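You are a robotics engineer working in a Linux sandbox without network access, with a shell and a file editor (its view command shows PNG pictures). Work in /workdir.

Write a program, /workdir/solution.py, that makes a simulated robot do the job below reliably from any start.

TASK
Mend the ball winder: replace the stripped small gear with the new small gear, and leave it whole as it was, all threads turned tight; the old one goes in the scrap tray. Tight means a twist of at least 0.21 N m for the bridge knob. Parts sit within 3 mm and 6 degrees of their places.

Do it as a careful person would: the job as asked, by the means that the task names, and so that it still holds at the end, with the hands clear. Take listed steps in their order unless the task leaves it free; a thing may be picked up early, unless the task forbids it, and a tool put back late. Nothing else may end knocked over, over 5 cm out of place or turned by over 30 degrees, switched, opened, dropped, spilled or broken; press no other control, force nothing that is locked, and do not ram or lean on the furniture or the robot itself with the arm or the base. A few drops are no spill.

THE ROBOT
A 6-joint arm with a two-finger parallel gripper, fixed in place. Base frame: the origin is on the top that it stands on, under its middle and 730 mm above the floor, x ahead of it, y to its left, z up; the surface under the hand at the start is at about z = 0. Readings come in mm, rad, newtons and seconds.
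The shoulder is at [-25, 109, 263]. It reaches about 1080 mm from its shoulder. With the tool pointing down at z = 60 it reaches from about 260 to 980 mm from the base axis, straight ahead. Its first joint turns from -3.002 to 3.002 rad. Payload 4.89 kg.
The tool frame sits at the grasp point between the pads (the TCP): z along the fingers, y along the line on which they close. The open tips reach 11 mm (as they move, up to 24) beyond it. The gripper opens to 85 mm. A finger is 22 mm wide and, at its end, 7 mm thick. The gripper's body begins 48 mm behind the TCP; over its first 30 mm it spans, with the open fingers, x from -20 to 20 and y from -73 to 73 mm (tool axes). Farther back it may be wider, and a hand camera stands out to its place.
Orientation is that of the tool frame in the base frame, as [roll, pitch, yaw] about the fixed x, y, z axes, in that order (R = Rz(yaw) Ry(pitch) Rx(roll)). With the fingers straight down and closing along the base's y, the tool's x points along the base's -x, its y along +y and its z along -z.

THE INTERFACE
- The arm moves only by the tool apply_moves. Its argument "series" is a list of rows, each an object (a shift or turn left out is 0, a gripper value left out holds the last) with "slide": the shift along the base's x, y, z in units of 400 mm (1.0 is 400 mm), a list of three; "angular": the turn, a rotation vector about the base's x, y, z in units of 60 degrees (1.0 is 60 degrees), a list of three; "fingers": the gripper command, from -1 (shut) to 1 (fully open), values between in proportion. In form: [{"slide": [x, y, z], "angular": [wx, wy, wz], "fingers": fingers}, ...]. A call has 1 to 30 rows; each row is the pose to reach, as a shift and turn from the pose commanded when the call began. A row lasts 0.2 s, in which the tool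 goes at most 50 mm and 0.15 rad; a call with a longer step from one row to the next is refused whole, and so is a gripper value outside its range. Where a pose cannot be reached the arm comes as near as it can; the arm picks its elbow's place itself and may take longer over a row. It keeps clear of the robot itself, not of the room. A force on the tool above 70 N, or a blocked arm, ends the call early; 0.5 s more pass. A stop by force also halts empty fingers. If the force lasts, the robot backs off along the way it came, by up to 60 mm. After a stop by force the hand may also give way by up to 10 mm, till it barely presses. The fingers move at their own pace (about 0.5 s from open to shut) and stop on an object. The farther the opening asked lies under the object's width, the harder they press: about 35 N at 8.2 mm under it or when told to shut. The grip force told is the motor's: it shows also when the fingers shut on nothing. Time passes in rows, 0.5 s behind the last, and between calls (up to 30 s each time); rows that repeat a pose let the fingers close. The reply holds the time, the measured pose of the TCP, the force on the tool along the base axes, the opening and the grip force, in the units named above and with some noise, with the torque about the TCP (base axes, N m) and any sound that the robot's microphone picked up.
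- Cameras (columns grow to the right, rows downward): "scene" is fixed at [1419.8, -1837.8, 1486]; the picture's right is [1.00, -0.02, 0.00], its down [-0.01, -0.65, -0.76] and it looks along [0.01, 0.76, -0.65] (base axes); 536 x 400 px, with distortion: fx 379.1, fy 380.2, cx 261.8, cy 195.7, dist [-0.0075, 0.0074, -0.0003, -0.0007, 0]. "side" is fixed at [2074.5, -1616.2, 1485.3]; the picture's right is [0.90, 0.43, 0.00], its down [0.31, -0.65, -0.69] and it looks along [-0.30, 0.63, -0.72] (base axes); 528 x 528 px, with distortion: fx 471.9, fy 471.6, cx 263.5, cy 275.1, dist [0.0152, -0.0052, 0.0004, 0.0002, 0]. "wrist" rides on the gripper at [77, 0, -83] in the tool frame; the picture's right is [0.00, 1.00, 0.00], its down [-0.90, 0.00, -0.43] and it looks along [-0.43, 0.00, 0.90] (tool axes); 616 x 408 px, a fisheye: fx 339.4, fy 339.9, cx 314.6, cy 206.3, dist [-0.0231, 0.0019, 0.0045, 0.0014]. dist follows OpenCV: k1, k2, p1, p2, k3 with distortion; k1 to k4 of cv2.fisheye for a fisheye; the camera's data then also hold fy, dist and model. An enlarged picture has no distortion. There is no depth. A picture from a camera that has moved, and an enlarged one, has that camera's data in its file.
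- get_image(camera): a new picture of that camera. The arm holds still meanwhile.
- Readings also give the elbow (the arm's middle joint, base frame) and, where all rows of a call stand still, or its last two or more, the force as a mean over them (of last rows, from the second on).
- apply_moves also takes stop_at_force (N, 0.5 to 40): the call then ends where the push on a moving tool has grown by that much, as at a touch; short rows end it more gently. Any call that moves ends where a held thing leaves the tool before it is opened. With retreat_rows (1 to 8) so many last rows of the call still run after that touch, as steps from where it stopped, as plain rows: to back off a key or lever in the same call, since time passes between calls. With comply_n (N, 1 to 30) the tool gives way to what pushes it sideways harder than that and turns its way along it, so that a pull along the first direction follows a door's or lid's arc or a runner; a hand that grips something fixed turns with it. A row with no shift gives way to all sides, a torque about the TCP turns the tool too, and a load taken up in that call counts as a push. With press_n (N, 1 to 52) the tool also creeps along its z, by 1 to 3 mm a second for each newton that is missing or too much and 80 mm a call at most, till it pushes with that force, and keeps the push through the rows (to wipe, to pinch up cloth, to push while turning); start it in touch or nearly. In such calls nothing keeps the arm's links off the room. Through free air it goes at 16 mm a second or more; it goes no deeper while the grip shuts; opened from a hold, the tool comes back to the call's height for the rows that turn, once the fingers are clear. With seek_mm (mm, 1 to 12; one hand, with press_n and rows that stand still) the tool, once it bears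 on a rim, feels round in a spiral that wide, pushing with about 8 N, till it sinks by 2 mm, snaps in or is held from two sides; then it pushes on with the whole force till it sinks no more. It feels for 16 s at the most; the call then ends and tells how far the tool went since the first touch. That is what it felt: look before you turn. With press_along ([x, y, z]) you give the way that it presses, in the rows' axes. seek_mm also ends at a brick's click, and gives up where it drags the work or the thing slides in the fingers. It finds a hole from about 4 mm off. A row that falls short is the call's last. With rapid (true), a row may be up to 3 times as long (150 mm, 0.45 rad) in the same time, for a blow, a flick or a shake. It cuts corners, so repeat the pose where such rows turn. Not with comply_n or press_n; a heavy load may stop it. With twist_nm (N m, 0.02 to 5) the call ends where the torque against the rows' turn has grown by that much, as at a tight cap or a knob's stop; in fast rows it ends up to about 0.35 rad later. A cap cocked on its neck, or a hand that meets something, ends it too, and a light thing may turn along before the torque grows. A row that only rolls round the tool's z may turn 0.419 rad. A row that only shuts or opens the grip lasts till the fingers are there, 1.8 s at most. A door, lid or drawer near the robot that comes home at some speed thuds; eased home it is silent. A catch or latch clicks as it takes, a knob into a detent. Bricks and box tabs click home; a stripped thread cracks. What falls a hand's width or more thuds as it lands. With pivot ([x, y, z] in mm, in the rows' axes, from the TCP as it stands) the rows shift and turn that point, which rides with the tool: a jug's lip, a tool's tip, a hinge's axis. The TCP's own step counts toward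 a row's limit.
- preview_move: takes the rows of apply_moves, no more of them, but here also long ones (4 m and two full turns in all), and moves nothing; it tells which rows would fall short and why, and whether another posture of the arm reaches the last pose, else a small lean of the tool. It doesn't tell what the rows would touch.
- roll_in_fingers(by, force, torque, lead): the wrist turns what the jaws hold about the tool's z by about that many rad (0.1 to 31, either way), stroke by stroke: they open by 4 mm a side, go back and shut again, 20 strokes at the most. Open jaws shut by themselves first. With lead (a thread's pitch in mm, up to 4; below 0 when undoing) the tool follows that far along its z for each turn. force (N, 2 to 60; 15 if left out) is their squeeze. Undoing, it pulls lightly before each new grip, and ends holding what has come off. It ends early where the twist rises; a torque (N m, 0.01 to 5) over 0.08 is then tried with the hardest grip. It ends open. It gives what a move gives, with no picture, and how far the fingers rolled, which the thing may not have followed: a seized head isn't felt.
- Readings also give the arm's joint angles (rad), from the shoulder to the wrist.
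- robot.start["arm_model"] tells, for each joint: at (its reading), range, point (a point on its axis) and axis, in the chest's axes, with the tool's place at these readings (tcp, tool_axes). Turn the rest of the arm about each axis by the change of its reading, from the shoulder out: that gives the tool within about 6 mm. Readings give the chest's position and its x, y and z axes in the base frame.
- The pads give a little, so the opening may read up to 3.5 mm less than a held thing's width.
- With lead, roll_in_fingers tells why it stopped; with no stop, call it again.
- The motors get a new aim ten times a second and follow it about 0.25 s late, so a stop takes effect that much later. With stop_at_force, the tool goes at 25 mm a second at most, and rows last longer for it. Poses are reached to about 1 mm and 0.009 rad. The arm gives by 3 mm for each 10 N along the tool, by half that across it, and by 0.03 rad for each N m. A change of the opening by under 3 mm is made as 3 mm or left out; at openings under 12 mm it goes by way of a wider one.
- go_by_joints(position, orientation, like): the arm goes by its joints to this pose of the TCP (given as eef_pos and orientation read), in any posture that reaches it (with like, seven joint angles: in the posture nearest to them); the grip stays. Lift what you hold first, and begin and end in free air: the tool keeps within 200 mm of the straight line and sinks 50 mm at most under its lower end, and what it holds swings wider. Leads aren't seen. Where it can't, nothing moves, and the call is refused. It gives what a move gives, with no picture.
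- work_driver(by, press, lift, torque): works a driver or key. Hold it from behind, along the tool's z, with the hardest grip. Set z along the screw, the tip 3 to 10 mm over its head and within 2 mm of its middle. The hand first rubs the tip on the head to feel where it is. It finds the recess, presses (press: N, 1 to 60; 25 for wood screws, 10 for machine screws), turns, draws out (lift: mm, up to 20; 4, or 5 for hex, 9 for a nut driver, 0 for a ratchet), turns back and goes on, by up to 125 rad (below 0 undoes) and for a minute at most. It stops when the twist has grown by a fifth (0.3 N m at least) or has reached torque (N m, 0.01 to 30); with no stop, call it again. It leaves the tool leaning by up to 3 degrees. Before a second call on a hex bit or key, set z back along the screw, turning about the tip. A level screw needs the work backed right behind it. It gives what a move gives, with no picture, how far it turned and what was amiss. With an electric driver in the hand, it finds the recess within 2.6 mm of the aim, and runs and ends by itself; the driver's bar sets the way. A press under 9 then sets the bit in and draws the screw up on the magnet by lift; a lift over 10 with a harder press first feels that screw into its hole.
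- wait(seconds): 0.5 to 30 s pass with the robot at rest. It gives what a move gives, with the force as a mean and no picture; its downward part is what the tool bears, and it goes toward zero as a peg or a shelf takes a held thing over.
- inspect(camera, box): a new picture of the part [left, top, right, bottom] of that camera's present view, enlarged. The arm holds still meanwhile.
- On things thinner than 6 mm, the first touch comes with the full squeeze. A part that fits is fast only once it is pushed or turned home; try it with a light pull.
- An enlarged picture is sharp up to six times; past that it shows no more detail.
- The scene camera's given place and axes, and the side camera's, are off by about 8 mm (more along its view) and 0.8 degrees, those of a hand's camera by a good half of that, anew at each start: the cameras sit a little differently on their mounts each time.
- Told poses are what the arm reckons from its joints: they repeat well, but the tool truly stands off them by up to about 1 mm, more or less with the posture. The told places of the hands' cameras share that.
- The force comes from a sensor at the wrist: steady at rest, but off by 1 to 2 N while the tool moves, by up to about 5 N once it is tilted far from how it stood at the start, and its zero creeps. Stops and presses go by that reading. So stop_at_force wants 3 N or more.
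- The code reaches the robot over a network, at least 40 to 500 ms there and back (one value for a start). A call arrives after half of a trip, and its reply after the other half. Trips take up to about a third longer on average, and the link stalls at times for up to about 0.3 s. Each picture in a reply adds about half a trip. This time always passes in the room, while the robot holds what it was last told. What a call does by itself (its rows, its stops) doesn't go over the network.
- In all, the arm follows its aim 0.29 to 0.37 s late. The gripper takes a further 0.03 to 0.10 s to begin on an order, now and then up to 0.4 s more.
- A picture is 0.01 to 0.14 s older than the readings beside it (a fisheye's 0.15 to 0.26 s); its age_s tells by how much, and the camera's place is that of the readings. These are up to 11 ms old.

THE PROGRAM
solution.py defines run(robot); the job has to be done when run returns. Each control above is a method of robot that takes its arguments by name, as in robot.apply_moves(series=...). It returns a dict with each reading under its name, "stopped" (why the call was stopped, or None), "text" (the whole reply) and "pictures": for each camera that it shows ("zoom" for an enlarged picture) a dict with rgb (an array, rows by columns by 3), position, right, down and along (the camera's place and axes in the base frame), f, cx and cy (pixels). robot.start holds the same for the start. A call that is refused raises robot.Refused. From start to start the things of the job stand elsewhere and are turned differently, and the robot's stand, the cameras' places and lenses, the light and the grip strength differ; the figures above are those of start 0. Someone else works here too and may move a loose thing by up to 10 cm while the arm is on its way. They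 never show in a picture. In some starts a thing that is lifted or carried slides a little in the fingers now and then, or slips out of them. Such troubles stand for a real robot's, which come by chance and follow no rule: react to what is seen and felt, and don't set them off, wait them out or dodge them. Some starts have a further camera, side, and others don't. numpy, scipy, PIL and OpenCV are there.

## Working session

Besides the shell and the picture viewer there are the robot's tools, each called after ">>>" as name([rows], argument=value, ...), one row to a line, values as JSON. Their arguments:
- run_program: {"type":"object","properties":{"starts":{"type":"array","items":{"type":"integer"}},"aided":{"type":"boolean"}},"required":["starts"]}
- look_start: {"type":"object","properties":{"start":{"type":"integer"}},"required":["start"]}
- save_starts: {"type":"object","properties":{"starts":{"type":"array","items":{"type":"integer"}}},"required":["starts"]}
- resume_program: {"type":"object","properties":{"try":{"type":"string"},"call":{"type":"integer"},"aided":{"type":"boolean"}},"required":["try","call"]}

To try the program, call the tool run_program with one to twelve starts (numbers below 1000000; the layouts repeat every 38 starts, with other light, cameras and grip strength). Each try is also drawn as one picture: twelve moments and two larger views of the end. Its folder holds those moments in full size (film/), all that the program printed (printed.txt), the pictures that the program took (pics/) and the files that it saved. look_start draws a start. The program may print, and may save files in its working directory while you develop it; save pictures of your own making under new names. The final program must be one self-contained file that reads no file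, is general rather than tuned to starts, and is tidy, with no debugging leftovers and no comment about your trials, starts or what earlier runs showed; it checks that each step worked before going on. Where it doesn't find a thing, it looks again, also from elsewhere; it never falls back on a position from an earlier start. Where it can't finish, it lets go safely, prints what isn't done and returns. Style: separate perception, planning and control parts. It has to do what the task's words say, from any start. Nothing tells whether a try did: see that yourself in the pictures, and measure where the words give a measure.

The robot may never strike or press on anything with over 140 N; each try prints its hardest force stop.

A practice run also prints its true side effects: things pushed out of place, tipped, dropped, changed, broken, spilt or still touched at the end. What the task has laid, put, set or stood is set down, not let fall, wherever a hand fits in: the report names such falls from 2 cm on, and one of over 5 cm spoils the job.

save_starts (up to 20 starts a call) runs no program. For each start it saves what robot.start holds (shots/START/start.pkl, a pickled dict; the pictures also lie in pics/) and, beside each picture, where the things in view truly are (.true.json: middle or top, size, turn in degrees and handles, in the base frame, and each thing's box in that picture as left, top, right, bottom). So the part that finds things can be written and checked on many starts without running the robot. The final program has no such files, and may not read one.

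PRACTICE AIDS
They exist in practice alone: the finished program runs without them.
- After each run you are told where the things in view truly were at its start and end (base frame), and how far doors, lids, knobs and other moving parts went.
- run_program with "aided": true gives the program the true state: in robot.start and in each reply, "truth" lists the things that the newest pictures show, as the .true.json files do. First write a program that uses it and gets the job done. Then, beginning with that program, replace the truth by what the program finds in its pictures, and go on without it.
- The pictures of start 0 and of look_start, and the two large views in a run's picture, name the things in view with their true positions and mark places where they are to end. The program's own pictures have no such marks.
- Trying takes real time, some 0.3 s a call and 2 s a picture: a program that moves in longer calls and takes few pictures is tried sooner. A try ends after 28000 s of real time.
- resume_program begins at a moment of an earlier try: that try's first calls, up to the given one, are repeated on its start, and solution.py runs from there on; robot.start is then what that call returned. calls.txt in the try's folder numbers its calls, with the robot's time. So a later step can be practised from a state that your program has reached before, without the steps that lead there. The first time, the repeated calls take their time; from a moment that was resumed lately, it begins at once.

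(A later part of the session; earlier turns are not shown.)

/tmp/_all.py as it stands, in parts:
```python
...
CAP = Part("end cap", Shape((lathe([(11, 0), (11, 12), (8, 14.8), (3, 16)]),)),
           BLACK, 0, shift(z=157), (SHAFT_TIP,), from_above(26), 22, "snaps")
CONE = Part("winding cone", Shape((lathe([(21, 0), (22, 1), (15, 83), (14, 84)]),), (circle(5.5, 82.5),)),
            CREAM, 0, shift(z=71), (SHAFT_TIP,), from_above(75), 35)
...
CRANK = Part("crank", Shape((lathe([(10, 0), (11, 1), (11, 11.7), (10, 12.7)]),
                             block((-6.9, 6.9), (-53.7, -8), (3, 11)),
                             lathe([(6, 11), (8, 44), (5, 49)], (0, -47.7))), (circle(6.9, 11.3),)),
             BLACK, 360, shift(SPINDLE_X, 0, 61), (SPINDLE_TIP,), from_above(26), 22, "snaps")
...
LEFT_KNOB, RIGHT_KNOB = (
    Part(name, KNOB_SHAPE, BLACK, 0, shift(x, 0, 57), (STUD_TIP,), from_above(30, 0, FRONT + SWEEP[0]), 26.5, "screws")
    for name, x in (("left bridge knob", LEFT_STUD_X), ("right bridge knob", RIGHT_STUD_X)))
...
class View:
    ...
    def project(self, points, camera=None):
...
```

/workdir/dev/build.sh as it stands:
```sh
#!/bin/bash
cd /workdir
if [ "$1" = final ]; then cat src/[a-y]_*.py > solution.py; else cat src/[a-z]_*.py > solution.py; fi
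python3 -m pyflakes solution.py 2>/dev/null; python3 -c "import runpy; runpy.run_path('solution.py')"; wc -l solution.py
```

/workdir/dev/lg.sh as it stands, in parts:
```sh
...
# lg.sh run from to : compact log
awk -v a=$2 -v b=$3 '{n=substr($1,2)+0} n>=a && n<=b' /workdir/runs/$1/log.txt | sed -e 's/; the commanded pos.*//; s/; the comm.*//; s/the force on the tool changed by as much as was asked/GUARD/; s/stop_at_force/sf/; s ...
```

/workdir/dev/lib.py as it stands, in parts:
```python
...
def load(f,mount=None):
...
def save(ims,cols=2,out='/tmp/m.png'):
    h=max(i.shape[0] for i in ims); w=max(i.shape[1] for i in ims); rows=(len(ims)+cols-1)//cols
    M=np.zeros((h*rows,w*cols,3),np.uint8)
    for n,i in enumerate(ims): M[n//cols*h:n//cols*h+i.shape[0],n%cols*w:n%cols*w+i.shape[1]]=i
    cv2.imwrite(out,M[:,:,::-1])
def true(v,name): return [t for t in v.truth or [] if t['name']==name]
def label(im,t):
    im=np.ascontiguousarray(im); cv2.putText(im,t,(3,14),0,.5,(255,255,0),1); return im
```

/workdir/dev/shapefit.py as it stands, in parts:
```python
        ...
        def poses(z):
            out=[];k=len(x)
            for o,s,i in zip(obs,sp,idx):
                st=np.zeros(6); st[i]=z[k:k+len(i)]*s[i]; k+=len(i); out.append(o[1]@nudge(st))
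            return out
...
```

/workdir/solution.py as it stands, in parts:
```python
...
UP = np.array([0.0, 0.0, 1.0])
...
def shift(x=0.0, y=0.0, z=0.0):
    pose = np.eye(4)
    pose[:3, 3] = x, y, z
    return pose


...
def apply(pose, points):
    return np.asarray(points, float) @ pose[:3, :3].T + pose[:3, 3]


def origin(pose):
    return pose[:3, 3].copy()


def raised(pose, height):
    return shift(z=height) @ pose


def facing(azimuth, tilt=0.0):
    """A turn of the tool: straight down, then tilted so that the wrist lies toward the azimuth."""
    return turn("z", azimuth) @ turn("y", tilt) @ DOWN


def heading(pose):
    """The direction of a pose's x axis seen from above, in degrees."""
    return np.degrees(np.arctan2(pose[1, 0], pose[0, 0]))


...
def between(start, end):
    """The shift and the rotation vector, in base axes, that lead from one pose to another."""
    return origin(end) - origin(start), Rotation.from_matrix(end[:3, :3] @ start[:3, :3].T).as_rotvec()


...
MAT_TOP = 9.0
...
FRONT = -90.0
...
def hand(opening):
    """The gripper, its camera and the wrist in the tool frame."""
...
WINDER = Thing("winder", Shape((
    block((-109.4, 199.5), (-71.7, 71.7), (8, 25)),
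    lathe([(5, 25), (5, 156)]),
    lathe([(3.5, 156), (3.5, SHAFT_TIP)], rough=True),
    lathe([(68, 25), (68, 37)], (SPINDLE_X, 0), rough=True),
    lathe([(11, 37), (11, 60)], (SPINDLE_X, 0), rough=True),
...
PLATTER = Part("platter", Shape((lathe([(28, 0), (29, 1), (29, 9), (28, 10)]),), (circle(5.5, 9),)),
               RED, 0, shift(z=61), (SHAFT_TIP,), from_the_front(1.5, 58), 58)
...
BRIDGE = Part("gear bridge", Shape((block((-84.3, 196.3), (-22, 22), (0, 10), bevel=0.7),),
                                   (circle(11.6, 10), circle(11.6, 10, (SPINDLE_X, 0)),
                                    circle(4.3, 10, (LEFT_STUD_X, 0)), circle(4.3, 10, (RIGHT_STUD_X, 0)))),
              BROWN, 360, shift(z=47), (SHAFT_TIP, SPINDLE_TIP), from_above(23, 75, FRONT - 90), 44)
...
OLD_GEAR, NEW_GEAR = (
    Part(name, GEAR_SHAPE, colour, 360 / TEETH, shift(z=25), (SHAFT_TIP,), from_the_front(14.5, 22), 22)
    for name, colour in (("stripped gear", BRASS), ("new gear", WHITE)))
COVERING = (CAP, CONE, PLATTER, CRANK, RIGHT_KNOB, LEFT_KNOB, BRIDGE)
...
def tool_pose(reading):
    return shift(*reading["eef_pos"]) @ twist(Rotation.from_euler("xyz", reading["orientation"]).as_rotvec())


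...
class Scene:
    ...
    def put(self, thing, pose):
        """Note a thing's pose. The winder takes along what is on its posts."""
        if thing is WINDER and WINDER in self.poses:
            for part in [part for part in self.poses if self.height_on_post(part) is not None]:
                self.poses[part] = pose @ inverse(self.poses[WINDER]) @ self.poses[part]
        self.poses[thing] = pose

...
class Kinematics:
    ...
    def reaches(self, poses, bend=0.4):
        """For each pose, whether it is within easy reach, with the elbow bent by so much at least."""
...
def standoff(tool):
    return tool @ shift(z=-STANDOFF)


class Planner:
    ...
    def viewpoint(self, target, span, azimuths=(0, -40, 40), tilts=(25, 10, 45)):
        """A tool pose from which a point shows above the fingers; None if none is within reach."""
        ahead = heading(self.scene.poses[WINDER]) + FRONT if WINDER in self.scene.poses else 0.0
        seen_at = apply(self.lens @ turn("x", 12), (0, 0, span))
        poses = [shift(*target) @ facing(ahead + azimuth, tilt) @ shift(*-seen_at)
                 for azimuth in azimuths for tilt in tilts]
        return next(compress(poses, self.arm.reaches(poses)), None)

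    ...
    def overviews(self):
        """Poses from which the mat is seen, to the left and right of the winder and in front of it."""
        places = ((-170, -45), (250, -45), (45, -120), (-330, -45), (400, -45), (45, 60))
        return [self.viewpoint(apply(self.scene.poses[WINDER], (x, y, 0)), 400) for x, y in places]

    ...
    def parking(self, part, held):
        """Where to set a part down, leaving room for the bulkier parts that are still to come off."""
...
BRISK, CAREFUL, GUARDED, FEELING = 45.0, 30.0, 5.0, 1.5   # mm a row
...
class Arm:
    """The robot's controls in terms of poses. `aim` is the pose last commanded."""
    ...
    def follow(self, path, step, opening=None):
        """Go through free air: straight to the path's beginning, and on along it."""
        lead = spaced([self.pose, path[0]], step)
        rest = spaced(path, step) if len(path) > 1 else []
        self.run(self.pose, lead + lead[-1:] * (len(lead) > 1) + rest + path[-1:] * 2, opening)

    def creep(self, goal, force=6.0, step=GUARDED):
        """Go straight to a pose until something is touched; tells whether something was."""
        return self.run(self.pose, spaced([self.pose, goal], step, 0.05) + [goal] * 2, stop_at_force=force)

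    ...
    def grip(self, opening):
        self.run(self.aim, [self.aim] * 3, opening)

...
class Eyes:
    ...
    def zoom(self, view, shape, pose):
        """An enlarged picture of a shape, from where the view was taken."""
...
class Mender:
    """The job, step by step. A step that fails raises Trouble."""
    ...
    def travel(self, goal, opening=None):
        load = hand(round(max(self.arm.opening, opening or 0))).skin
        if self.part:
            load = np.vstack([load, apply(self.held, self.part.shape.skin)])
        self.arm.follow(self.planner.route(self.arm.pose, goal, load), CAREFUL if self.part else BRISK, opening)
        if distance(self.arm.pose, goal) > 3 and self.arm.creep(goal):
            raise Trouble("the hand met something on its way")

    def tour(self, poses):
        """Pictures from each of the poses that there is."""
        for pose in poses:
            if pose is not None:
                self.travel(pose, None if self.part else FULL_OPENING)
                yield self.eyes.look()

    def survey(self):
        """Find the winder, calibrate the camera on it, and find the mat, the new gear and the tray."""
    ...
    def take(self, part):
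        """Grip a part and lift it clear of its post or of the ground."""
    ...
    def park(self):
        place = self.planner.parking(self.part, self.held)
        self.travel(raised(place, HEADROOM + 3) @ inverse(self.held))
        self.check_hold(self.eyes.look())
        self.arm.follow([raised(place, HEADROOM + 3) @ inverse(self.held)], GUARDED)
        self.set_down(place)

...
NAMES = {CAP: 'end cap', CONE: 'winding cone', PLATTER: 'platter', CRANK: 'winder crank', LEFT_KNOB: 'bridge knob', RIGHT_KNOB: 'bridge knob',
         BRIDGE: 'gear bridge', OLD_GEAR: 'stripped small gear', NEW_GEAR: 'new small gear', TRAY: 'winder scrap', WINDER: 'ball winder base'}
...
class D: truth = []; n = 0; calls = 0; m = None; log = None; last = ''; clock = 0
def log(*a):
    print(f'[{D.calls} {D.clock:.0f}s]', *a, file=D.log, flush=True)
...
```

View /tmp/m.png

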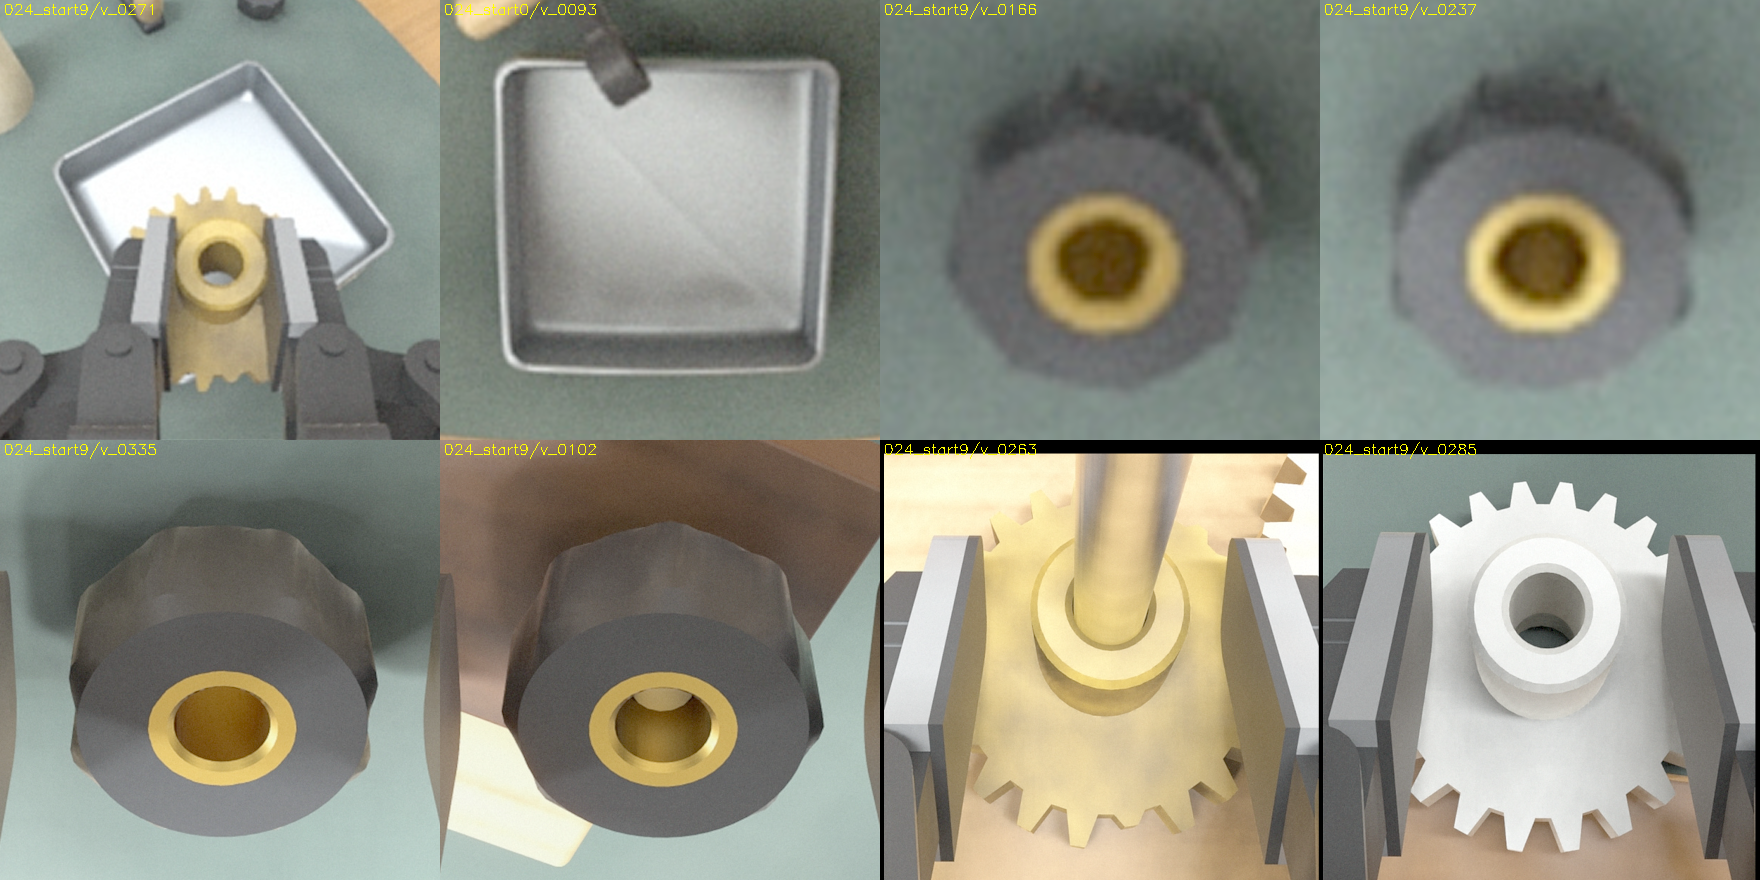

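```bash
cd /workdir && cat > dev/scatter.py <<'E'

def scatter(m):
    m.survey()
    rng = np.random.default_rng(int(abs(m.scene.poses[NEW_GEAR][0, 3]) * 10))
    for part in (*COVERING, OLD_GEAR, NEW_GEAR):
        try:
            m.take(part)
            place = m.planner.parking(part, m.held) if part is not NEW_GEAR else m.arm.pose @ m.held
            az = heading(m.scene.poses[WINDER]) + FRONT
            if part is BRIDGE:
                m.park(); continue
            for _ in range(30):
                tool = facing(az + rng.uniform(-60, 60), 60) if part not in (PLATTER, OLD_GEAR, NEW_GEAR) else facing(az + rng.uniform(-100, 100), -45)
                pts = apply(tool @ m.held, part.shape.skin)
                low = min(pts[:, 2].min(), apply(tool, hand(part.opening).skin)[:, 2].min())
                mid = apply(tool @ m.held, part.shape.middle)
                tool = shift(place[0, 3] - mid[0], place[1, 3] - mid[1], MAT_TOP + 18 - low) @ tool
                if m.planner.arm.reaches([tool, raised(tool, 80)]).all(): break
            m.travel(tool)
            m.arm.creep(raised(tool, -14), 4)
            m.scene.put(part, m.arm.pose @ m.held); m.part = None
            m.arm.grip(85)
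            m.arm.follow([standoff(m.arm.pose)], CAREFUL / 2)
            near = origin(m.scene.poses[part]) * [1, 1, 0] + 20 * UP
            for k, pose in enumerate([m.planner.viewpoint(near, 280), m.planner.viewpoint(near, 200, (70, 50), (30, 15)), m.planner.viewpoint(near, 200, (-70, -50), (30, 15)), m.planner.viewpoint(near, 200, (0,), (60, 50))]):
                for v in m.tour([pose]):
                    L = [t for t in D.truth if t['name'] == NAMES[part]]
                    if L:
                        t = min(L, key=lambda t: np.linalg.norm(near - t['centre']))
                        log('LANDED', D.last, part.name, t['centre'], t['yaw'], t['tilt'])
                        m.scene.put(part, shift(*t['centre'][:2], MAT_TOP))
                        if k: m.eyes.zoom(v, part.shape, m.scene.poses[part])
        except Trouble as t:
            print(part.name, t); m.part = None
            m.arm.grip(85); m.arm.follow([raised(m.arm.pose, 100)], CAREFUL)
    for v in m.tour(m.planner.overviews()): log('END', D.last)
Mender.mend = scatter
E
dev/build.sh && cat dev/scatter.py >> solution.py
```

```text
1467 solution.py
```

>>> run_program(starts=[3,4,6,9], aided=true)

```text
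start 3: the program ran to its end; ended at 555 s after 285 calls; force stops 2, the hardest at 70 N; side effects: winder worn is still touched; picture: runs/025_start3/film.png
truly, at the start (base frame, mm): wooden gear middle [265.0, 525.0, 58.0], turned 90.0 degrees; new small gear middle [301.0, 223.0, 27.0], turned 84.0 degrees; gear bridge middle [265.0, 486.0, 61.0], turned 90.0 degrees; platter middle [265.0, 430.0, 75.0], turned 90.0 degrees; winding cone middle [265.0, 430.0, 122.0], turned 90.0 degrees; bridge knob middle [265.0, 362.0, 75.0], turned 90.0 degrees; bridge knob middle [265.0, 610.0, 75.0], turned 90.0 degrees; winder crank middle [288.0, 525.0, 95.0], turned 90.0 degrees; end cap middle [265.0, 430.0, 174.0], turned 90.0 degrees; stripped small gear middle [265.0, 430.0, 52.0], turned 90.0 degrees; winder scrap top [370.0, 770.0, 13.0], turned 90.0 degrees; ball winder leaflet middle [3.0, 480.0, 213.0], turned 90.0 degrees
truly, at the end (base frame, mm): wooden gear middle [265.0, 524.0, 58.0], turned 90.0 degrees; new small gear middle [301.0, 223.0, 27.0], turned 84.0 degrees; gear bridge middle [403.0, 464.0, 14.0], turned 90.0 degrees; platter middle [396.0, 264.0, 14.0], turned 14.0 degrees; winding cone middle [274.0, 697.0, 27.0], turned 103.0 degrees; bridge knob middle [364.0, 167.0, 20.0], turned -12.0 degrees; winder crank middle [409.0, 647.0, 19.0], turned -167.0 degrees; stripped small gear middle [202.0, 199.0, 28.0], turned 43.0 degrees; winder scrap top [375.0, 774.0, 13.0], turned 91.0 degrees; ball winder base middle [264.0, 474.0, 93.0], turned 90.0 degrees; ball winder kit board middle [310.0, 480.0, 5.0], turned 90.0 degrees; ball winder leaflet middle [0.0, 481.0, 213.0], turned 89.0 degrees
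crank the hand met something on its way
right bridge knob the hand met something on its way
stripped gear stopped in row 25: the force on the tool passed its limit at 70 N (the readings are from after the stop); the commanded pose is now the measured one
Not done: stopped in row 1: the force on the tool passed its limit at 70 N (the readings are from after the stop); the commanded pose is now the measured one.

start 4: the program ran to its end; ended at 182 s after 104 calls; force stops 0; side effects: none; picture: runs/025_start4/film.png
truly, at the start (base frame, mm): wooden gear middle [265.0, 525.0, 58.0], turned 90.0 degrees; new small gear middle [316.0, 166.0, 27.0], turned -80.0 degrees; gear bridge middle [265.0, 486.0, 61.0], turned 90.0 degrees; platter middle [265.0, 430.0, 75.0], turned 90.0 degrees; winding cone middle [265.0, 430.0, 122.0], turned 90.0 degrees; bridge knob middle [265.0, 362.0, 75.0], turned 90.0 degrees; winder crank middle [288.0, 525.0, 95.0], turned 90.0 degrees; end cap middle [265.0, 430.0, 174.0], turned 90.0 degrees; stripped small gear middle [265.0, 430.0, 52.0], turned 90.0 degrees; winder scrap top [370.0, 770.0, 13.0], turned 90.0 degrees; ball winder leaflet middle [7.0, 480.0, 213.0], turned 90.0 degrees
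truly, at the end (base frame, mm): wooden gear middle [265.0, 525.0, 58.0], turned 90.0 degrees; new small gear middle [316.0, 166.0, 27.0], turned -80.0 degrees; gear bridge middle [265.0, 486.0, 61.0], turned 90.0 degrees; platter middle [228.0, 236.0, 38.0], turned 54.0 degrees; winding cone middle [269.0, 704.0, 27.0], turned 91.0 degrees; bridge knob middle [265.0, 362.0, 75.0], turned 90.0 degrees; bridge knob middle [265.0, 610.0, 75.0], turned 90.0 degrees; winder crank middle [218.0, 779.0, 42.0], turned 99.0 degrees; stripped small gear middle [265.0, 430.0, 52.0], turned 90.0 degrees; winder scrap top [367.0, 768.0, 13.0], turned 91.0 degrees; scrap tray middle [367.0, 768.0, 23.0], turned 91.0 degrees; ball winder base middle [265.0, 475.0, 93.0], turned 90.0 degrees; ball winder kit board middle [310.0, 480.0, 5.0], turned 90.0 degrees; ball winder leaflet middle [4.0, 480.0, 213.0], turned 89.0 degrees
platter the hand met something on its way
crank the arm fell short
Not done: the arm fell short.

start 6: the program ran to its end; ended at 681 s after 340 calls; force stops 0; side effects: none; picture: runs/025_start6/film.png
truly, at the start (base frame, mm): wooden gear middle [265.0, 575.0, 58.0], turned 90.0 degrees; new small gear middle [341.0, 233.0, 27.0], turned -52.0 degrees; gear bridge middle [265.0, 536.0, 61.0], turned 90.0 degrees; platter middle [265.0, 480.0, 75.0], turned 90.0 degrees; winding cone middle [265.0, 480.0, 122.0], turned 90.0 degrees; bridge knob middle [265.0, 412.0, 75.0], turned 90.0 degrees; bridge knob middle [265.0, 660.0, 75.0], turned 90.0 degrees; winder crank middle [288.0, 575.0, 95.0], turned 90.0 degrees; end cap middle [265.0, 480.0, 174.0], turned 90.0 degrees; stripped small gear middle [265.0, 480.0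, 52.0], turned 90.0 degrees; winder scrap top [370.0, 820.0, 13.0], turned 90.0 degrees; ball winder leaflet middle [9.0, 531.0, 213.0], turned 91.0 degrees
truly, at the end (base frame, mm): wooden gear middle [272.0, 604.0, 58.0], turned 96.0 degrees; new small gear middle [340.0, 228.0, 35.0], turned -177.0 degrees; gear bridge middle [276.0, 565.0, 61.0], turned 96.0 degrees; platter middle [249.0, 315.0, 14.0], turned -1.0 degrees; winding cone middle [257.0, 750.0, 27.0], turned 44.0 degrees; bridge knob middle [295.0, 303.0, 22.0], turned 126.0 degrees; bridge knob middle [263.0, 688.0, 83.0], turned -132.0 degrees; winder crank middle [216.0, 806.0, 42.0], turned 68.0 degrees; end cap middle [369.0, 318.0, 20.0], turned 44.0 degrees; stripped small gear middle [282.0, 509.0, 52.0], turned 96.0 degrees; winder scrap top [370.0, 820.0, 13.0], turned 90.0 degrees; ball winder base middle [278.0, 554.0, 93.0], turned 96.0 degrees; ball winder kit board middle [310.0, 530.0, 5.0], turned 90.0 degrees; ball winder leaflet middle [9.0, 531.0, 213.0], turned 91.0 degrees; scrap tray middle [370.0, 820.0, 23.0], turned 90.0 degrees
platter the hand met something on its way
right bridge knob the arm finds no way there
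gear bridge the hand does not get round it
stripped gear the hand does not get round it
The winder is mended.

start 9: the program ran to its end; ended at 610 s after 328 calls; force stops 1, the hardest at 70 N; side effects: winder small on the floor; picture: runs/025_start9/film.png
truly, at the start (base frame, mm): wooden gear middle [265.0, 525.0, 58.0], turned 90.0 degrees; new small gear middle [460.0, 262.0, 27.0], turned -84.0 degrees; gear bridge middle [265.0, 486.0, 61.0], turned 90.0 degrees; platter middle [265.0, 430.0, 75.0], turned 90.0 degrees; winding cone middle [265.0, 430.0, 122.0], turned 90.0 degrees; bridge knob middle [265.0, 362.0, 75.0], turned 90.0 degrees; bridge knob middle [265.0, 610.0, 75.0], turned 90.0 degrees; winder crank middle [288.0, 525.0, 95.0], turned 90.0 degrees; end cap middle [265.0, 430.0, 174.0], turned 90.0 degrees; stripped small gear middle [265.0, 430.0, 52.0], turned 90.0 degrees; winder scrap top [370.0, 770.0, 13.0], turned 90.0 degrees; ball winder leaflet middle [7.0, 480.0, 213.0], turned 90.0 degrees; ball winder base middle [265.0, 475.0, 93.0], turned 90.0 degrees; ball winder kit board middle [310.0, 480.0, 5.0], turned 90.0 degrees
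truly, at the end (base frame, mm): wooden gear middle [261.0, 514.0, 58.0], turned 91.0 degrees; new small gear middle [894.0, 858.0, -712.0], turned 35.0 degrees; gear bridge middle [405.0, 475.0, 14.0], turned 91.0 degrees; platter middle [239.0, 247.0, 14.0], turned 42.0 degrees; winding cone middle [263.0, 697.0, 27.0], turned 61.0 degrees; bridge knob middle [338.0, 209.0, 20.0], turned -42.0 degrees; bridge knob middle [253.0, 843.0, 20.0], turned -55.0 degrees; winder crank middle [215.0, 765.0, 42.0], turned 46.0 degrees; end cap middle [384.0, 275.0, 20.0], turned 142.0 degrees; stripped small gear middle [260.0, 242.0, 33.0], turned 50.0 degrees; winder scrap top [374.0, 768.0, 13.0], turned 88.0 degrees; ball winder base middle [262.0, 463.0, 93.0], turned 91.0 degrees; ball winder kit board middle [311.0, 480.0, 5.0], turned 90.0 degrees; ball winder leaflet middle [7.0, 480.0, 213.0], turned 90.0 degrees; scrap tray middle [374.0, 768.0, 23.0], turned 88.0 degrees
platter stopped in row 15: the force on the tool passed its limit at 70 N (the readings are from after the stop); the commanded pose is now the measured one
left bridge knob the hand met something on its way
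stripped gear the hand met something on its way
new gear the arm fell short
The winder is mended.
```

```bash
cd /workdir && rm -rf runs/025_*/pics; for r in 3 4 6 9; do echo "== $r"; grep -h -B2 "TROUBLE" runs/025_start$r/log.txt | sed -e 's/; the comm.*//; s/the force on the tool changed by as much as was asked/GUARD/; s/stop_at_force/sf/; s/  */ /g' | cut -c1-170 | grep -v '^--' | head -16; done; grep -h LANDED runs/025_*/log.txt | awk '{print $4,$5,$6,$NF}' | tr '\n' ';' | cut -c1-2500; ls runs/025_start6/film
```

```text
== 3
[105 185s] . apply 11 p [336.8 717.4 114.6] f [-0.7 0.4 0.3] tz -0.09 w 21.8 40.7 
[106 187s] . apply 8 {'sf': 6.0} p [336.8 717.6 97.7] f [-0.5 0. -0.6] tz -0.07 w 21.8 40.9 stopped in row 6: GUARD
[106 187s] TROUBLE the hand met something on its way <- _run_code/<module>/run/run/scatter/travel
[170 324s] . apply 30 p [370.9 702.2 59.9] f [-4.1 -3.7 16.3] tz -0.1 w 27.7 40.9 
[171 326s] . apply 4 {'sf': 6.0} p [371.4 701.4 60.2] f [-1.1 -1.8 1.1] tz -0.17 w 27.7 40.1 stopped in row 3: GUARD
[171 326s] TROUBLE the hand met something on its way <- _run_code/<module>/run/run/scatter/travel
[283 548s] . apply 17 p [198.2 204. 190.8] f [ 0.4 -0.3 -1.2] tz -0.04 w 21.8 41.2 
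[284 554s] . apply 28 {'sf': 6.0} p [196.1 206.1 81.5] f [ 1.8 -0.1 7.9] tz -0.05 w 21.8 40.9 stopped in row 25: the force on the tool passed its limit at 70 N (the readi
[284 554s] TROUBLE stopped in row 25: the force on the tool passed its limit at 70 N (the readings are from after the stop)
[285 555s] . apply 3 p [197. 204.1 76.8] f [-38.8 -28.3 133.3] tz -0.07 w 30.8 0.0 stopped in row 1: the force on the tool passed its limit at 70 N (the readings are from
[285 555s] TROUBLE stopped in row 1: the force on the tool passed its limit at 70 N (the readings are from after the stop)
== 4
[82 142s] . apply 17 p [209.4 246.7 190.9] f [-0. 0.4 -1.5] tz -0.08 w 58.1 38.6 
[83 147s] . apply 28 {'sf': 6.0} p [209.1 247.8 103.8] f [ 0. 0.6 -1.7] tz -0.06 w 58.1 38.6 stopped in row 20: GUARD
[83 147s] TROUBLE the hand met something on its way <- _run_code/<module>/run/run/scatter/travel
[101 177s] . apply 3 p [191.9 774.7 71.1] f [-0.2 -0.7 0.9] tz -0.12 w 85.3 0.1 
[102 179s] . apply 8 p [236.3 779.1 97.2] f [-0.5 -0.7 0.1] tz -0.13 w 85.3 0.0 REACH
[102 179s] TROUBLE the arm fell short <- <module>/run/run/scatter/follow/run
[103 180s] . apply 3 p [236.2 778.9 97.1] f [-0.3 -0.5 0.5] tz -0.13 w 85.3 0.0 
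[104 182s] . apply 7 p [235.4 777. 159.4] f [-0.2 -0.3 0.3] tz -0.1 w 85.3 0.0 REACH
[104 182s] TROUBLE the arm fell short <- <module>/run/run/scatter/follow/run
== 6
[75 139s] . apply 20 p [248.4 301.8 128.3] f [0.2 0.1 0.2] tz 0.0 w 58.0 45.4 
[76 142s] . apply 16 {'sf': 6.0} p [248.3 301.7 86. ] f [ 0.9 -3.6 4.9] tz -0.09 w 58.0 45.8 stopped in row 11: GUARD
[76 142s] TROUBLE the hand met something on its way <- _run_code/<module>/run/run/scatter/travel
[162 315s] inhand v_0162 right bridge knob 0.83 slid [ 0. 0.1 0.8 -0.1 0.8 -0. ] at [264.9 659.6 101.3] err [-0.1 -0.4 0.3] yaw -140.2/-138.0 lean 0.5/1
[162 315s] spot right bridge knob [260. 860. 9. 0. 0. 89.9]
[162 315s] TROUBLE the arm finds no way there <- <module>/run/run/scatter/travel/route
[267 560s] . apply 15 p [376.9 519.6 196.3] f [0. 0.3 0.7] tz 0.05 w 85.1 0.1 
[268 560s] sight v_0268 winder 0.57 moved [-0.4 -0. -0. ] at [277.7 553.8 92.5] err [-0.3 -0.2 -0.5] yaw 96.0/96.0 lean 0.0/0
[268 560s] TROUBLE the hand does not get round it <- run/run/scatter/take/reach_for
[299 610s] . apply 15 {'sf': 6.0} p [317.5 511.8 85.7] f [2.6 1.1 2. ] tz 0.14 w 36.4 0.4 stopped in row 9: GUARD
[300 612s] . apply 5 p [342. 515.2 104.7] f [1.2 0.9 1.3] tz 0.15 w 36.4 0.1 
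[300 612s] TROUBLE the hand does not get round it <- run/run/scatter/take/reach_for
== 9
[84 145s] . apply 17 p [246.8 235.3 131.4] f [-0.1 2.5 -0.2] tz -0.29 w 58.0 39.7 
[85 149s] . apply 16 {'sf': 6.0} p [246.5 236. 66.7] f [-1. 2.8 -0.1] tz -0.2 w 58.0 39.9 stopped in row 15: the force on the tool passed its limit at 70 N (the readings 
[85 149s] TROUBLE stopped in row 15: the force on the tool passed its limit at 70 N (the readings are from after the stop)
[258 489s] . apply 13 p [462.1 212.7 75. ] f [-0.3 -0.9 -0.1] tz -0.16 w 85.3 0.1 
[259 491s] . apply 8 {'sf': 6.0} p [461.9 212.5 59.5] f [-0.1 -1.1 0.2] tz -0.18 w 85.3 0.4 stopped in row 6: GUARD
[259 491s] TROUBLE the hand met something on its way <- <module>/run/run/scatter/tour/travel
[294 553s] . apply 17 p [244.4 251.3 133.2] f [-0.3 2.8 -0.1] tz -0.24 w 22.1 40.3 
[295 556s] . apply 17 {'sf': 6.0} p [244.9 251.3 76. ] f [-0.6 3.1 -0.7] tz -0.22 w 22.1 39.7 stopped in row 14: GUARD
[295 556s] TROUBLE the hand met something on its way <- _run_code/<module>/run/run/scatter/travel
[313 585s] . apply 3 p [449.1 250.9 48.1] f [2.4 3.2 3.3] tz -0.05 w 85.3 0.0 thud, thud 
[314 586s] . apply 8 p [432.6 235. 70.8] f [2.6 3.2 2.8] tz -0.04 w 85.3 0.0 thud REACH
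[314 586s] TROUBLE the arm fell short <- <module>/run/run/scatter/follow/run
v_0032 end cap 87;v_0034 end cap 87;v_0037 end cap 87;v_0055 winding cone 95;v_0057 winding cone 95;v_0061 winding cone 95;v_0065 winding cone 95;v_0083 platter [396.0, 180;v_0085 platter [396.0, 180;v_0088 platter [396.0, 180;v_0091 platter [396.0, 180;v_0241 left bridge 40;v_0243 left bridge 40;v_0246 left bridge 40;v_0249 left bridge 40;v_0033 end cap 87;v_0035 end cap 87;v_0038 end cap 87;v_0041 end cap 87;v_0059 winding cone 95;v_0061 winding cone 95;v_0065 winding cone 95;v_0069 winding cone 95;v_0032 end cap 87;v_0034 end cap 87;v_0037 end cap 87;v_0040 end cap 87;v_0059 winding cone 95;v_0062 winding cone 95;v_0097 crank [216.0, 87;v_0100 crank [216.0, 87;v_0234 left bridge 90;v_0237 left bridge 90;v_0240 left bridge 90;v_0243 left bridge 90;v_0319 new gear 90;v_0321 new gear 90;v_0324 new gear 90;v_0327 new gear 90;v_0032 end cap 87;v_0034 end cap 87;v_0037 end cap 87;v_0040 end cap 87;v_0059 winding cone 95;v_0061 winding cone 95;v_0065 winding cone 95;v_0069 winding cone 95;v_0106 crank [215.0, 87;v_0109 crank [215.0, 87;v_0179 right bridge 40;v_0182 right bridge 40;v_0251 left bridge 40;v_0253 left bridge 40;v_0256 left bridge 40;
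00_0s.png
01_28s.png
02_65s.png
03_93s.png
04_118s.png
05_169s.png
06_213s.png
07_300s.png
08_372s.png
09_461s.png
10_646s.png
11_681s.png
```

View /workdir/runs/025_start3/film.png

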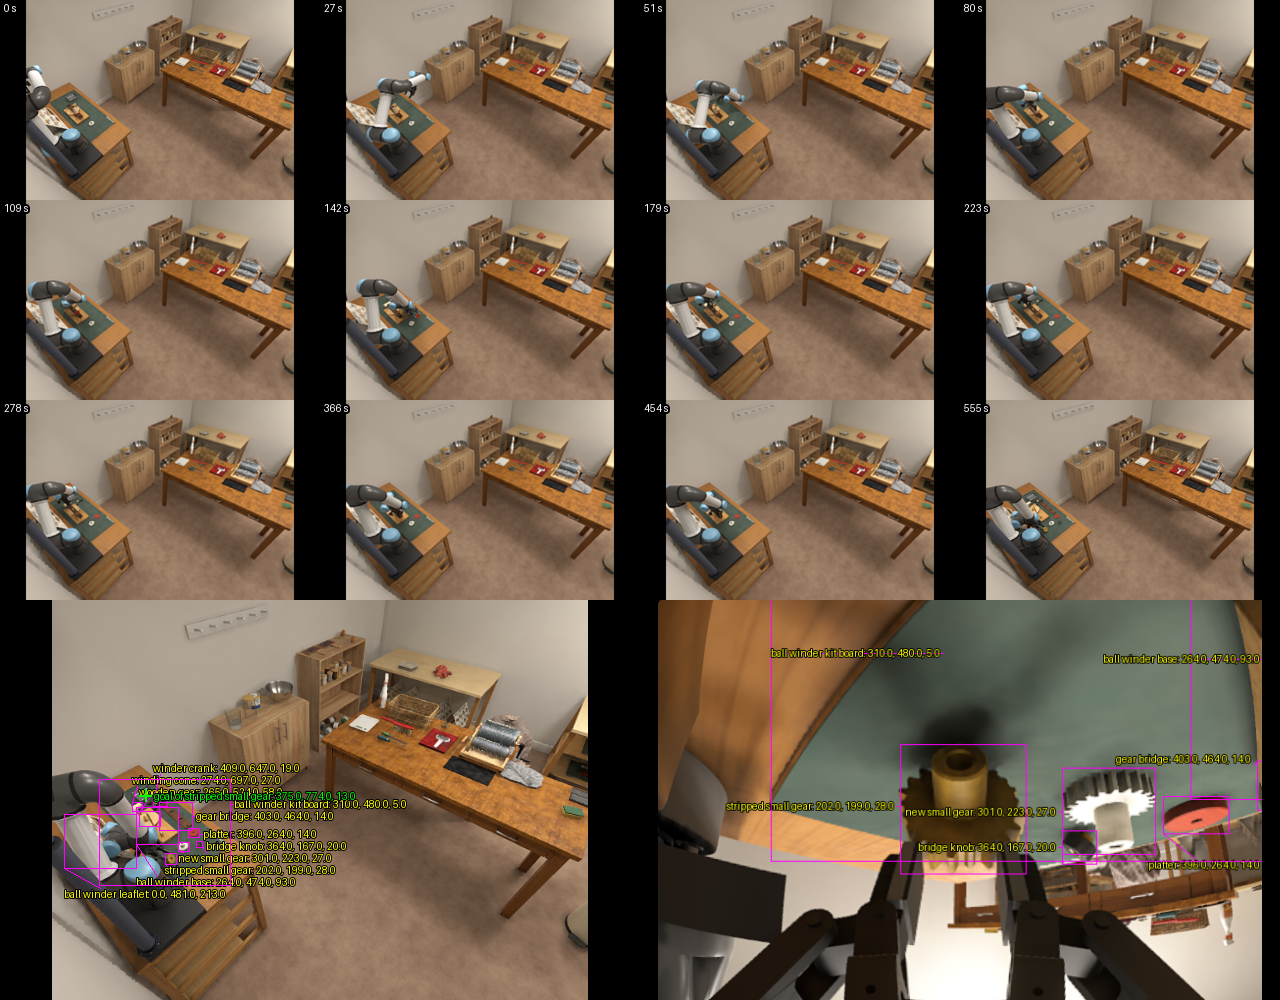

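```bash
cd /workdir && head -c 1500 runs/025_start4/calls.txt; echo; sed -n '100,106p' runs/025_start4/calls.txt | cut -c1-400; ls runs/025_start4 | head -30 | tr '\n' ' '
```

```text
1 3.8 s apply_moves
2 3.9 s get_image
3 8.3 s apply_moves
4 8.4 s get_image
5 11.9 s apply_moves
6 12.0 s get_image
7 15.4 s apply_moves
8 15.5 s get_image
9 20.6 s apply_moves
10 20.6 s get_image
11 23.9 s apply_moves
12 24.0 s get_image
13 26.8 s apply_moves
14 26.9 s get_image
15 32.4 s apply_moves
16 32.5 s get_image
17 34.0 s apply_moves
18 37.5 s apply_moves
19 37.6 s get_image
20 37.8 s inspect
21 39.2 s apply_moves
22 40.7 s apply_moves
23 43.9 s apply_moves
24 45.6 s apply_moves
25 45.7 s get_image
26 45.9 s inspect
27 50.0 s apply_moves
28 51.5 s apply_moves
29 53.2 s apply_moves
30 55.0 s apply_moves
31 57.3 s apply_moves
32 60.3 s apply_moves
33 60.4 s get_image
34 63.6 s apply_moves
35 63.7 s get_image
36 63.9 s inspect
37 68.9 s apply_moves
38 69.0 s get_image
39 69.2 s inspect
40 72.6 s apply_moves
41 72.7 s get_image
42 72.8 s inspect
43 76.2 s apply_moves
44 76.3 s get_image
45 78.0 s apply_moves
46 81.7 s apply_moves
47 81.8 s get_image
48 82.0 s inspect
49 83.4 s apply_moves
50 84.9 s apply_moves
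51 90.7 s apply_moves
52 90.8 s get_image
53 90.9 s inspect
54 95.5 s apply_moves
55 97.2 s apply_moves
56 98.9 s apply_moves
57 101.3 s apply_moves
58 103.7 s apply_moves
59 103.7 s get_image
60 107.0 s apply_moves
61 107.0 s get_image
62 107.2 s inspect
63 112.3 s apply_moves
64 113.8 s apply_moves
65 113.9 s get_image
66 114.0 s inspect
67 117.5 s apply_moves
68 119.4 s apply_moves
69 119.5 s get_image
70 119.7 s inspect
71 122.5 s apply_moves
72 122.6 s get_ima
100 175.2 s apply_moves
101 177.2 s apply_moves
102 178.9 s apply_moves
103 180.2 s apply_moves
104 181.6 s apply_moves
calls.txt film film.png log.txt printed.txt solution.py v_0002.pk v_0004.pk v_0006.pk v_0008.pk v_0010.pk v_0012.pk v_0014.pk v_0016.pk v_0019.pk v_0020.pk v_0025.pk v_0026.pk v_0033.pk v_0035.pk v_0036.pk v_0038.pk v_0039.pk v_0041.pk v_0042.pk v_0044.pk v_0047.pk v_0048.pk v_0052.pk v_0053.pk 
```

```bash
cd /workdir && dev/build.sh final && cat >> solution.py <<'E'

def run(robot):
    import pickle
    np.set_printoptions(precision=2, suppress=True)
    r = robot.start
    print(r['joint angles'], r['eef_pos'], r['orientation'])
    here = tool_pose(r)
    def prev(pose, start=here, via=()):
        rows = [{"slide": (s / 400).tolist(), "angular": (w / np.radians(60)).tolist()} for s, w in (between(start, p) for p in (*via, pose))]
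        return robot.preview_move(series=rows)
    o = prev(standoff(here)); print(o['text'][:700], o.keys())
    arm = Arm(robot)
    try: arm.follow([standoff(here)], 15)
    except Trouble: print(arm.reading['text'][:900])
E
```

```text
1387 solution.py
```

>>> resume_program(try="025_start4", call=101)

```text
start 4: the program ran to its end; ended at 179 s after 2 calls; force stops 0; side effects: none; picture: runs/026_start4/film.png
truly, at the start (base frame, mm): wooden gear middle [265.0, 525.0, 58.0], turned 90.0 degrees; new small gear middle [316.0, 166.0, 27.0], turned -80.0 degrees; gear bridge middle [265.0, 486.0, 61.0], turned 90.0 degrees; platter middle [265.0, 430.0, 75.0], turned 90.0 degrees; winding cone middle [265.0, 430.0, 122.0], turned 90.0 degrees; bridge knob middle [265.0, 362.0, 75.0], turned 90.0 degrees; winder crank middle [288.0, 525.0, 95.0], turned 90.0 degrees; end cap middle [265.0, 430.0, 174.0], turned 90.0 degrees; stripped small gear middle [265.0, 430.0, 52.0], turned 90.0 degrees; winder scrap top [370.0, 770.0, 13.0], turned 90.0 degrees; ball winder leaflet middle [7.0, 480.0, 213.0], turned 90.0 degrees
truly, at the end (base frame, mm): wooden gear middle [265.0, 525.0, 58.0], turned 90.0 degrees; new small gear middle [316.0, 166.0, 27.0], turned -80.0 degrees; gear bridge middle [265.0, 486.0, 61.0], turned 90.0 degrees; platter middle [228.0, 236.0, 38.0], turned 54.0 degrees; winding cone middle [269.0, 704.0, 27.0], turned 91.0 degrees; bridge knob middle [265.0, 610.0, 75.0], turned 90.0 degrees; winder crank middle [218.0, 779.0, 42.0], turned 99.0 degrees; stripped small gear middle [265.0, 430.0, 52.0], turned 90.0 degrees; winder scrap top [367.0, 768.0, 13.0], turned 91.0 degrees; scrap tray middle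 [367.0, 768.0, 23.0], turned 91.0 degrees; ball winder base middle [265.0, 475.0, 93.0], turned 90.0 degrees; ball winder kit board middle [310.0, 480.0, 5.0], turned 90.0 degrees; ball winder leaflet middle [4.0, 480.0, 213.0], turned 89.0 degrees
[1.016, 1.332, 0.0, 0.49, 0.993, 0.836, 0.555] [192.0, 774.8, 71.1] [-3.137, -1.046, -3.019]
would fall short: row 1 (row 1: joint 3 at its end (1 is at the shoulder); short by 8.0 mm and 0.0 rad; no clear posture reaches the last pose from here; it does with the tool turned by [0.122, 0.017, -0.227] rad about the base axes) dict_keys(['stopped', 'text', 'would fall short', 'pictures'])
clock: 179.0
eef_pos: [236.6, 779.1, 96.9]
orientation: [-3.136, -1.044, -3.02]
ft_force: [-0.4, -0.4, 0.5]
torque: [0.04, -0.1, -0.1]
width: 85.3
gripper_force: 0.0
joint angles: [0.976, 1.522, 0.0, 0.023, 0.695, 0.866, 0.52]
elbow: [291.9, 355.0, 284.1]
out of reach, approached as far as the arm can: row 5 (row 5: joint 3 at its end (1 is at the shoulder); short by 8.0 mm and 0.0 rad)
joints allow a turn about the tool's z of: [2.443, -3.491]
chest position: [-0.1, -0.2, 262.9]
chest axes: [[1.0, 0.0, 0.0], [0.0, 1.0, 0.0], [0.0, 0.0, 1.0]]
```

```bash
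cd /workdir && cat > /tmp/a.py <<'E'
exec(open('/workdir/dev/lib.py').read())
NAMES = {CAP: 'end cap', CONE: 'winding cone', PLATTER: 'platter', CRANK: 'winder crank', LEFT_KNOB: 'bridge knob', RIGHT_KNOB: 'bridge knob',NEW_GEAR:'new small gear'}
ims=[]
def crop(v,c,r,size=300):
    px=v.project(np.array([c]))[0]; h=r*v.focal[0]/np.linalg.norm(c-origin(v.camera))
    M=np.array([[size/2/h,0,size/2-px[0]*size/2/h],[0,size/2/h,size/2-px[1]*size/2/h]])
    im=cv2.warpAffine(v.rgb,M,(size,size),flags=cv2.INTER_CUBIC)
    return np.uint8(255*(im/255.)**0.7)
L=[('3',35,CAP,22),('3',38,CAP,22),('6',35,CAP,22),('6',38,CAP,22),('6',41,CAP,22),('3',58,CONE,60),('3',62,CONE,60),('3',66,CONE,60),('3',86,PLATTER,42),('3',244,LEFT_KNOB,25),('3',247,LEFT_KNOB,25),('3',250,LEFT_KNOB,25),
('6',238,LEFT_KNOB,25),('6',241,LEFT_KNOB,25),('6',244,LEFT_KNOB,25),('6',101,CRANK,50),('9',110,CRANK,50),('6',322,NEW_GEAR,42),('6',325,NEW_GEAR,42),('6',328,NEW_GEAR,42),('9',183,RIGHT_KNOB,25),('9',254,LEFT_KNOB,25),('9',257,LEFT_KNOB,25),('4',42,CAP,22)]
for r,n,t,rad in L:
    try: v=load(f'runs/025_start{r}/v_{n:04d}.pk')
    except Exception as e: print(e); continue
    T=true(v,NAMES[t]); c=np.array(min(T,key=lambda x:np.linalg.norm(x['centre']-origin(v.scene.poses[t])))['centre']) if T else origin(v.scene.poses[t])+10*UP
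    ims.append(label(crop(v,c,rad),f'{r}/{n}'))
save(ims,6)
E
python3 /tmp/a.py
```

```text
(no output)
```

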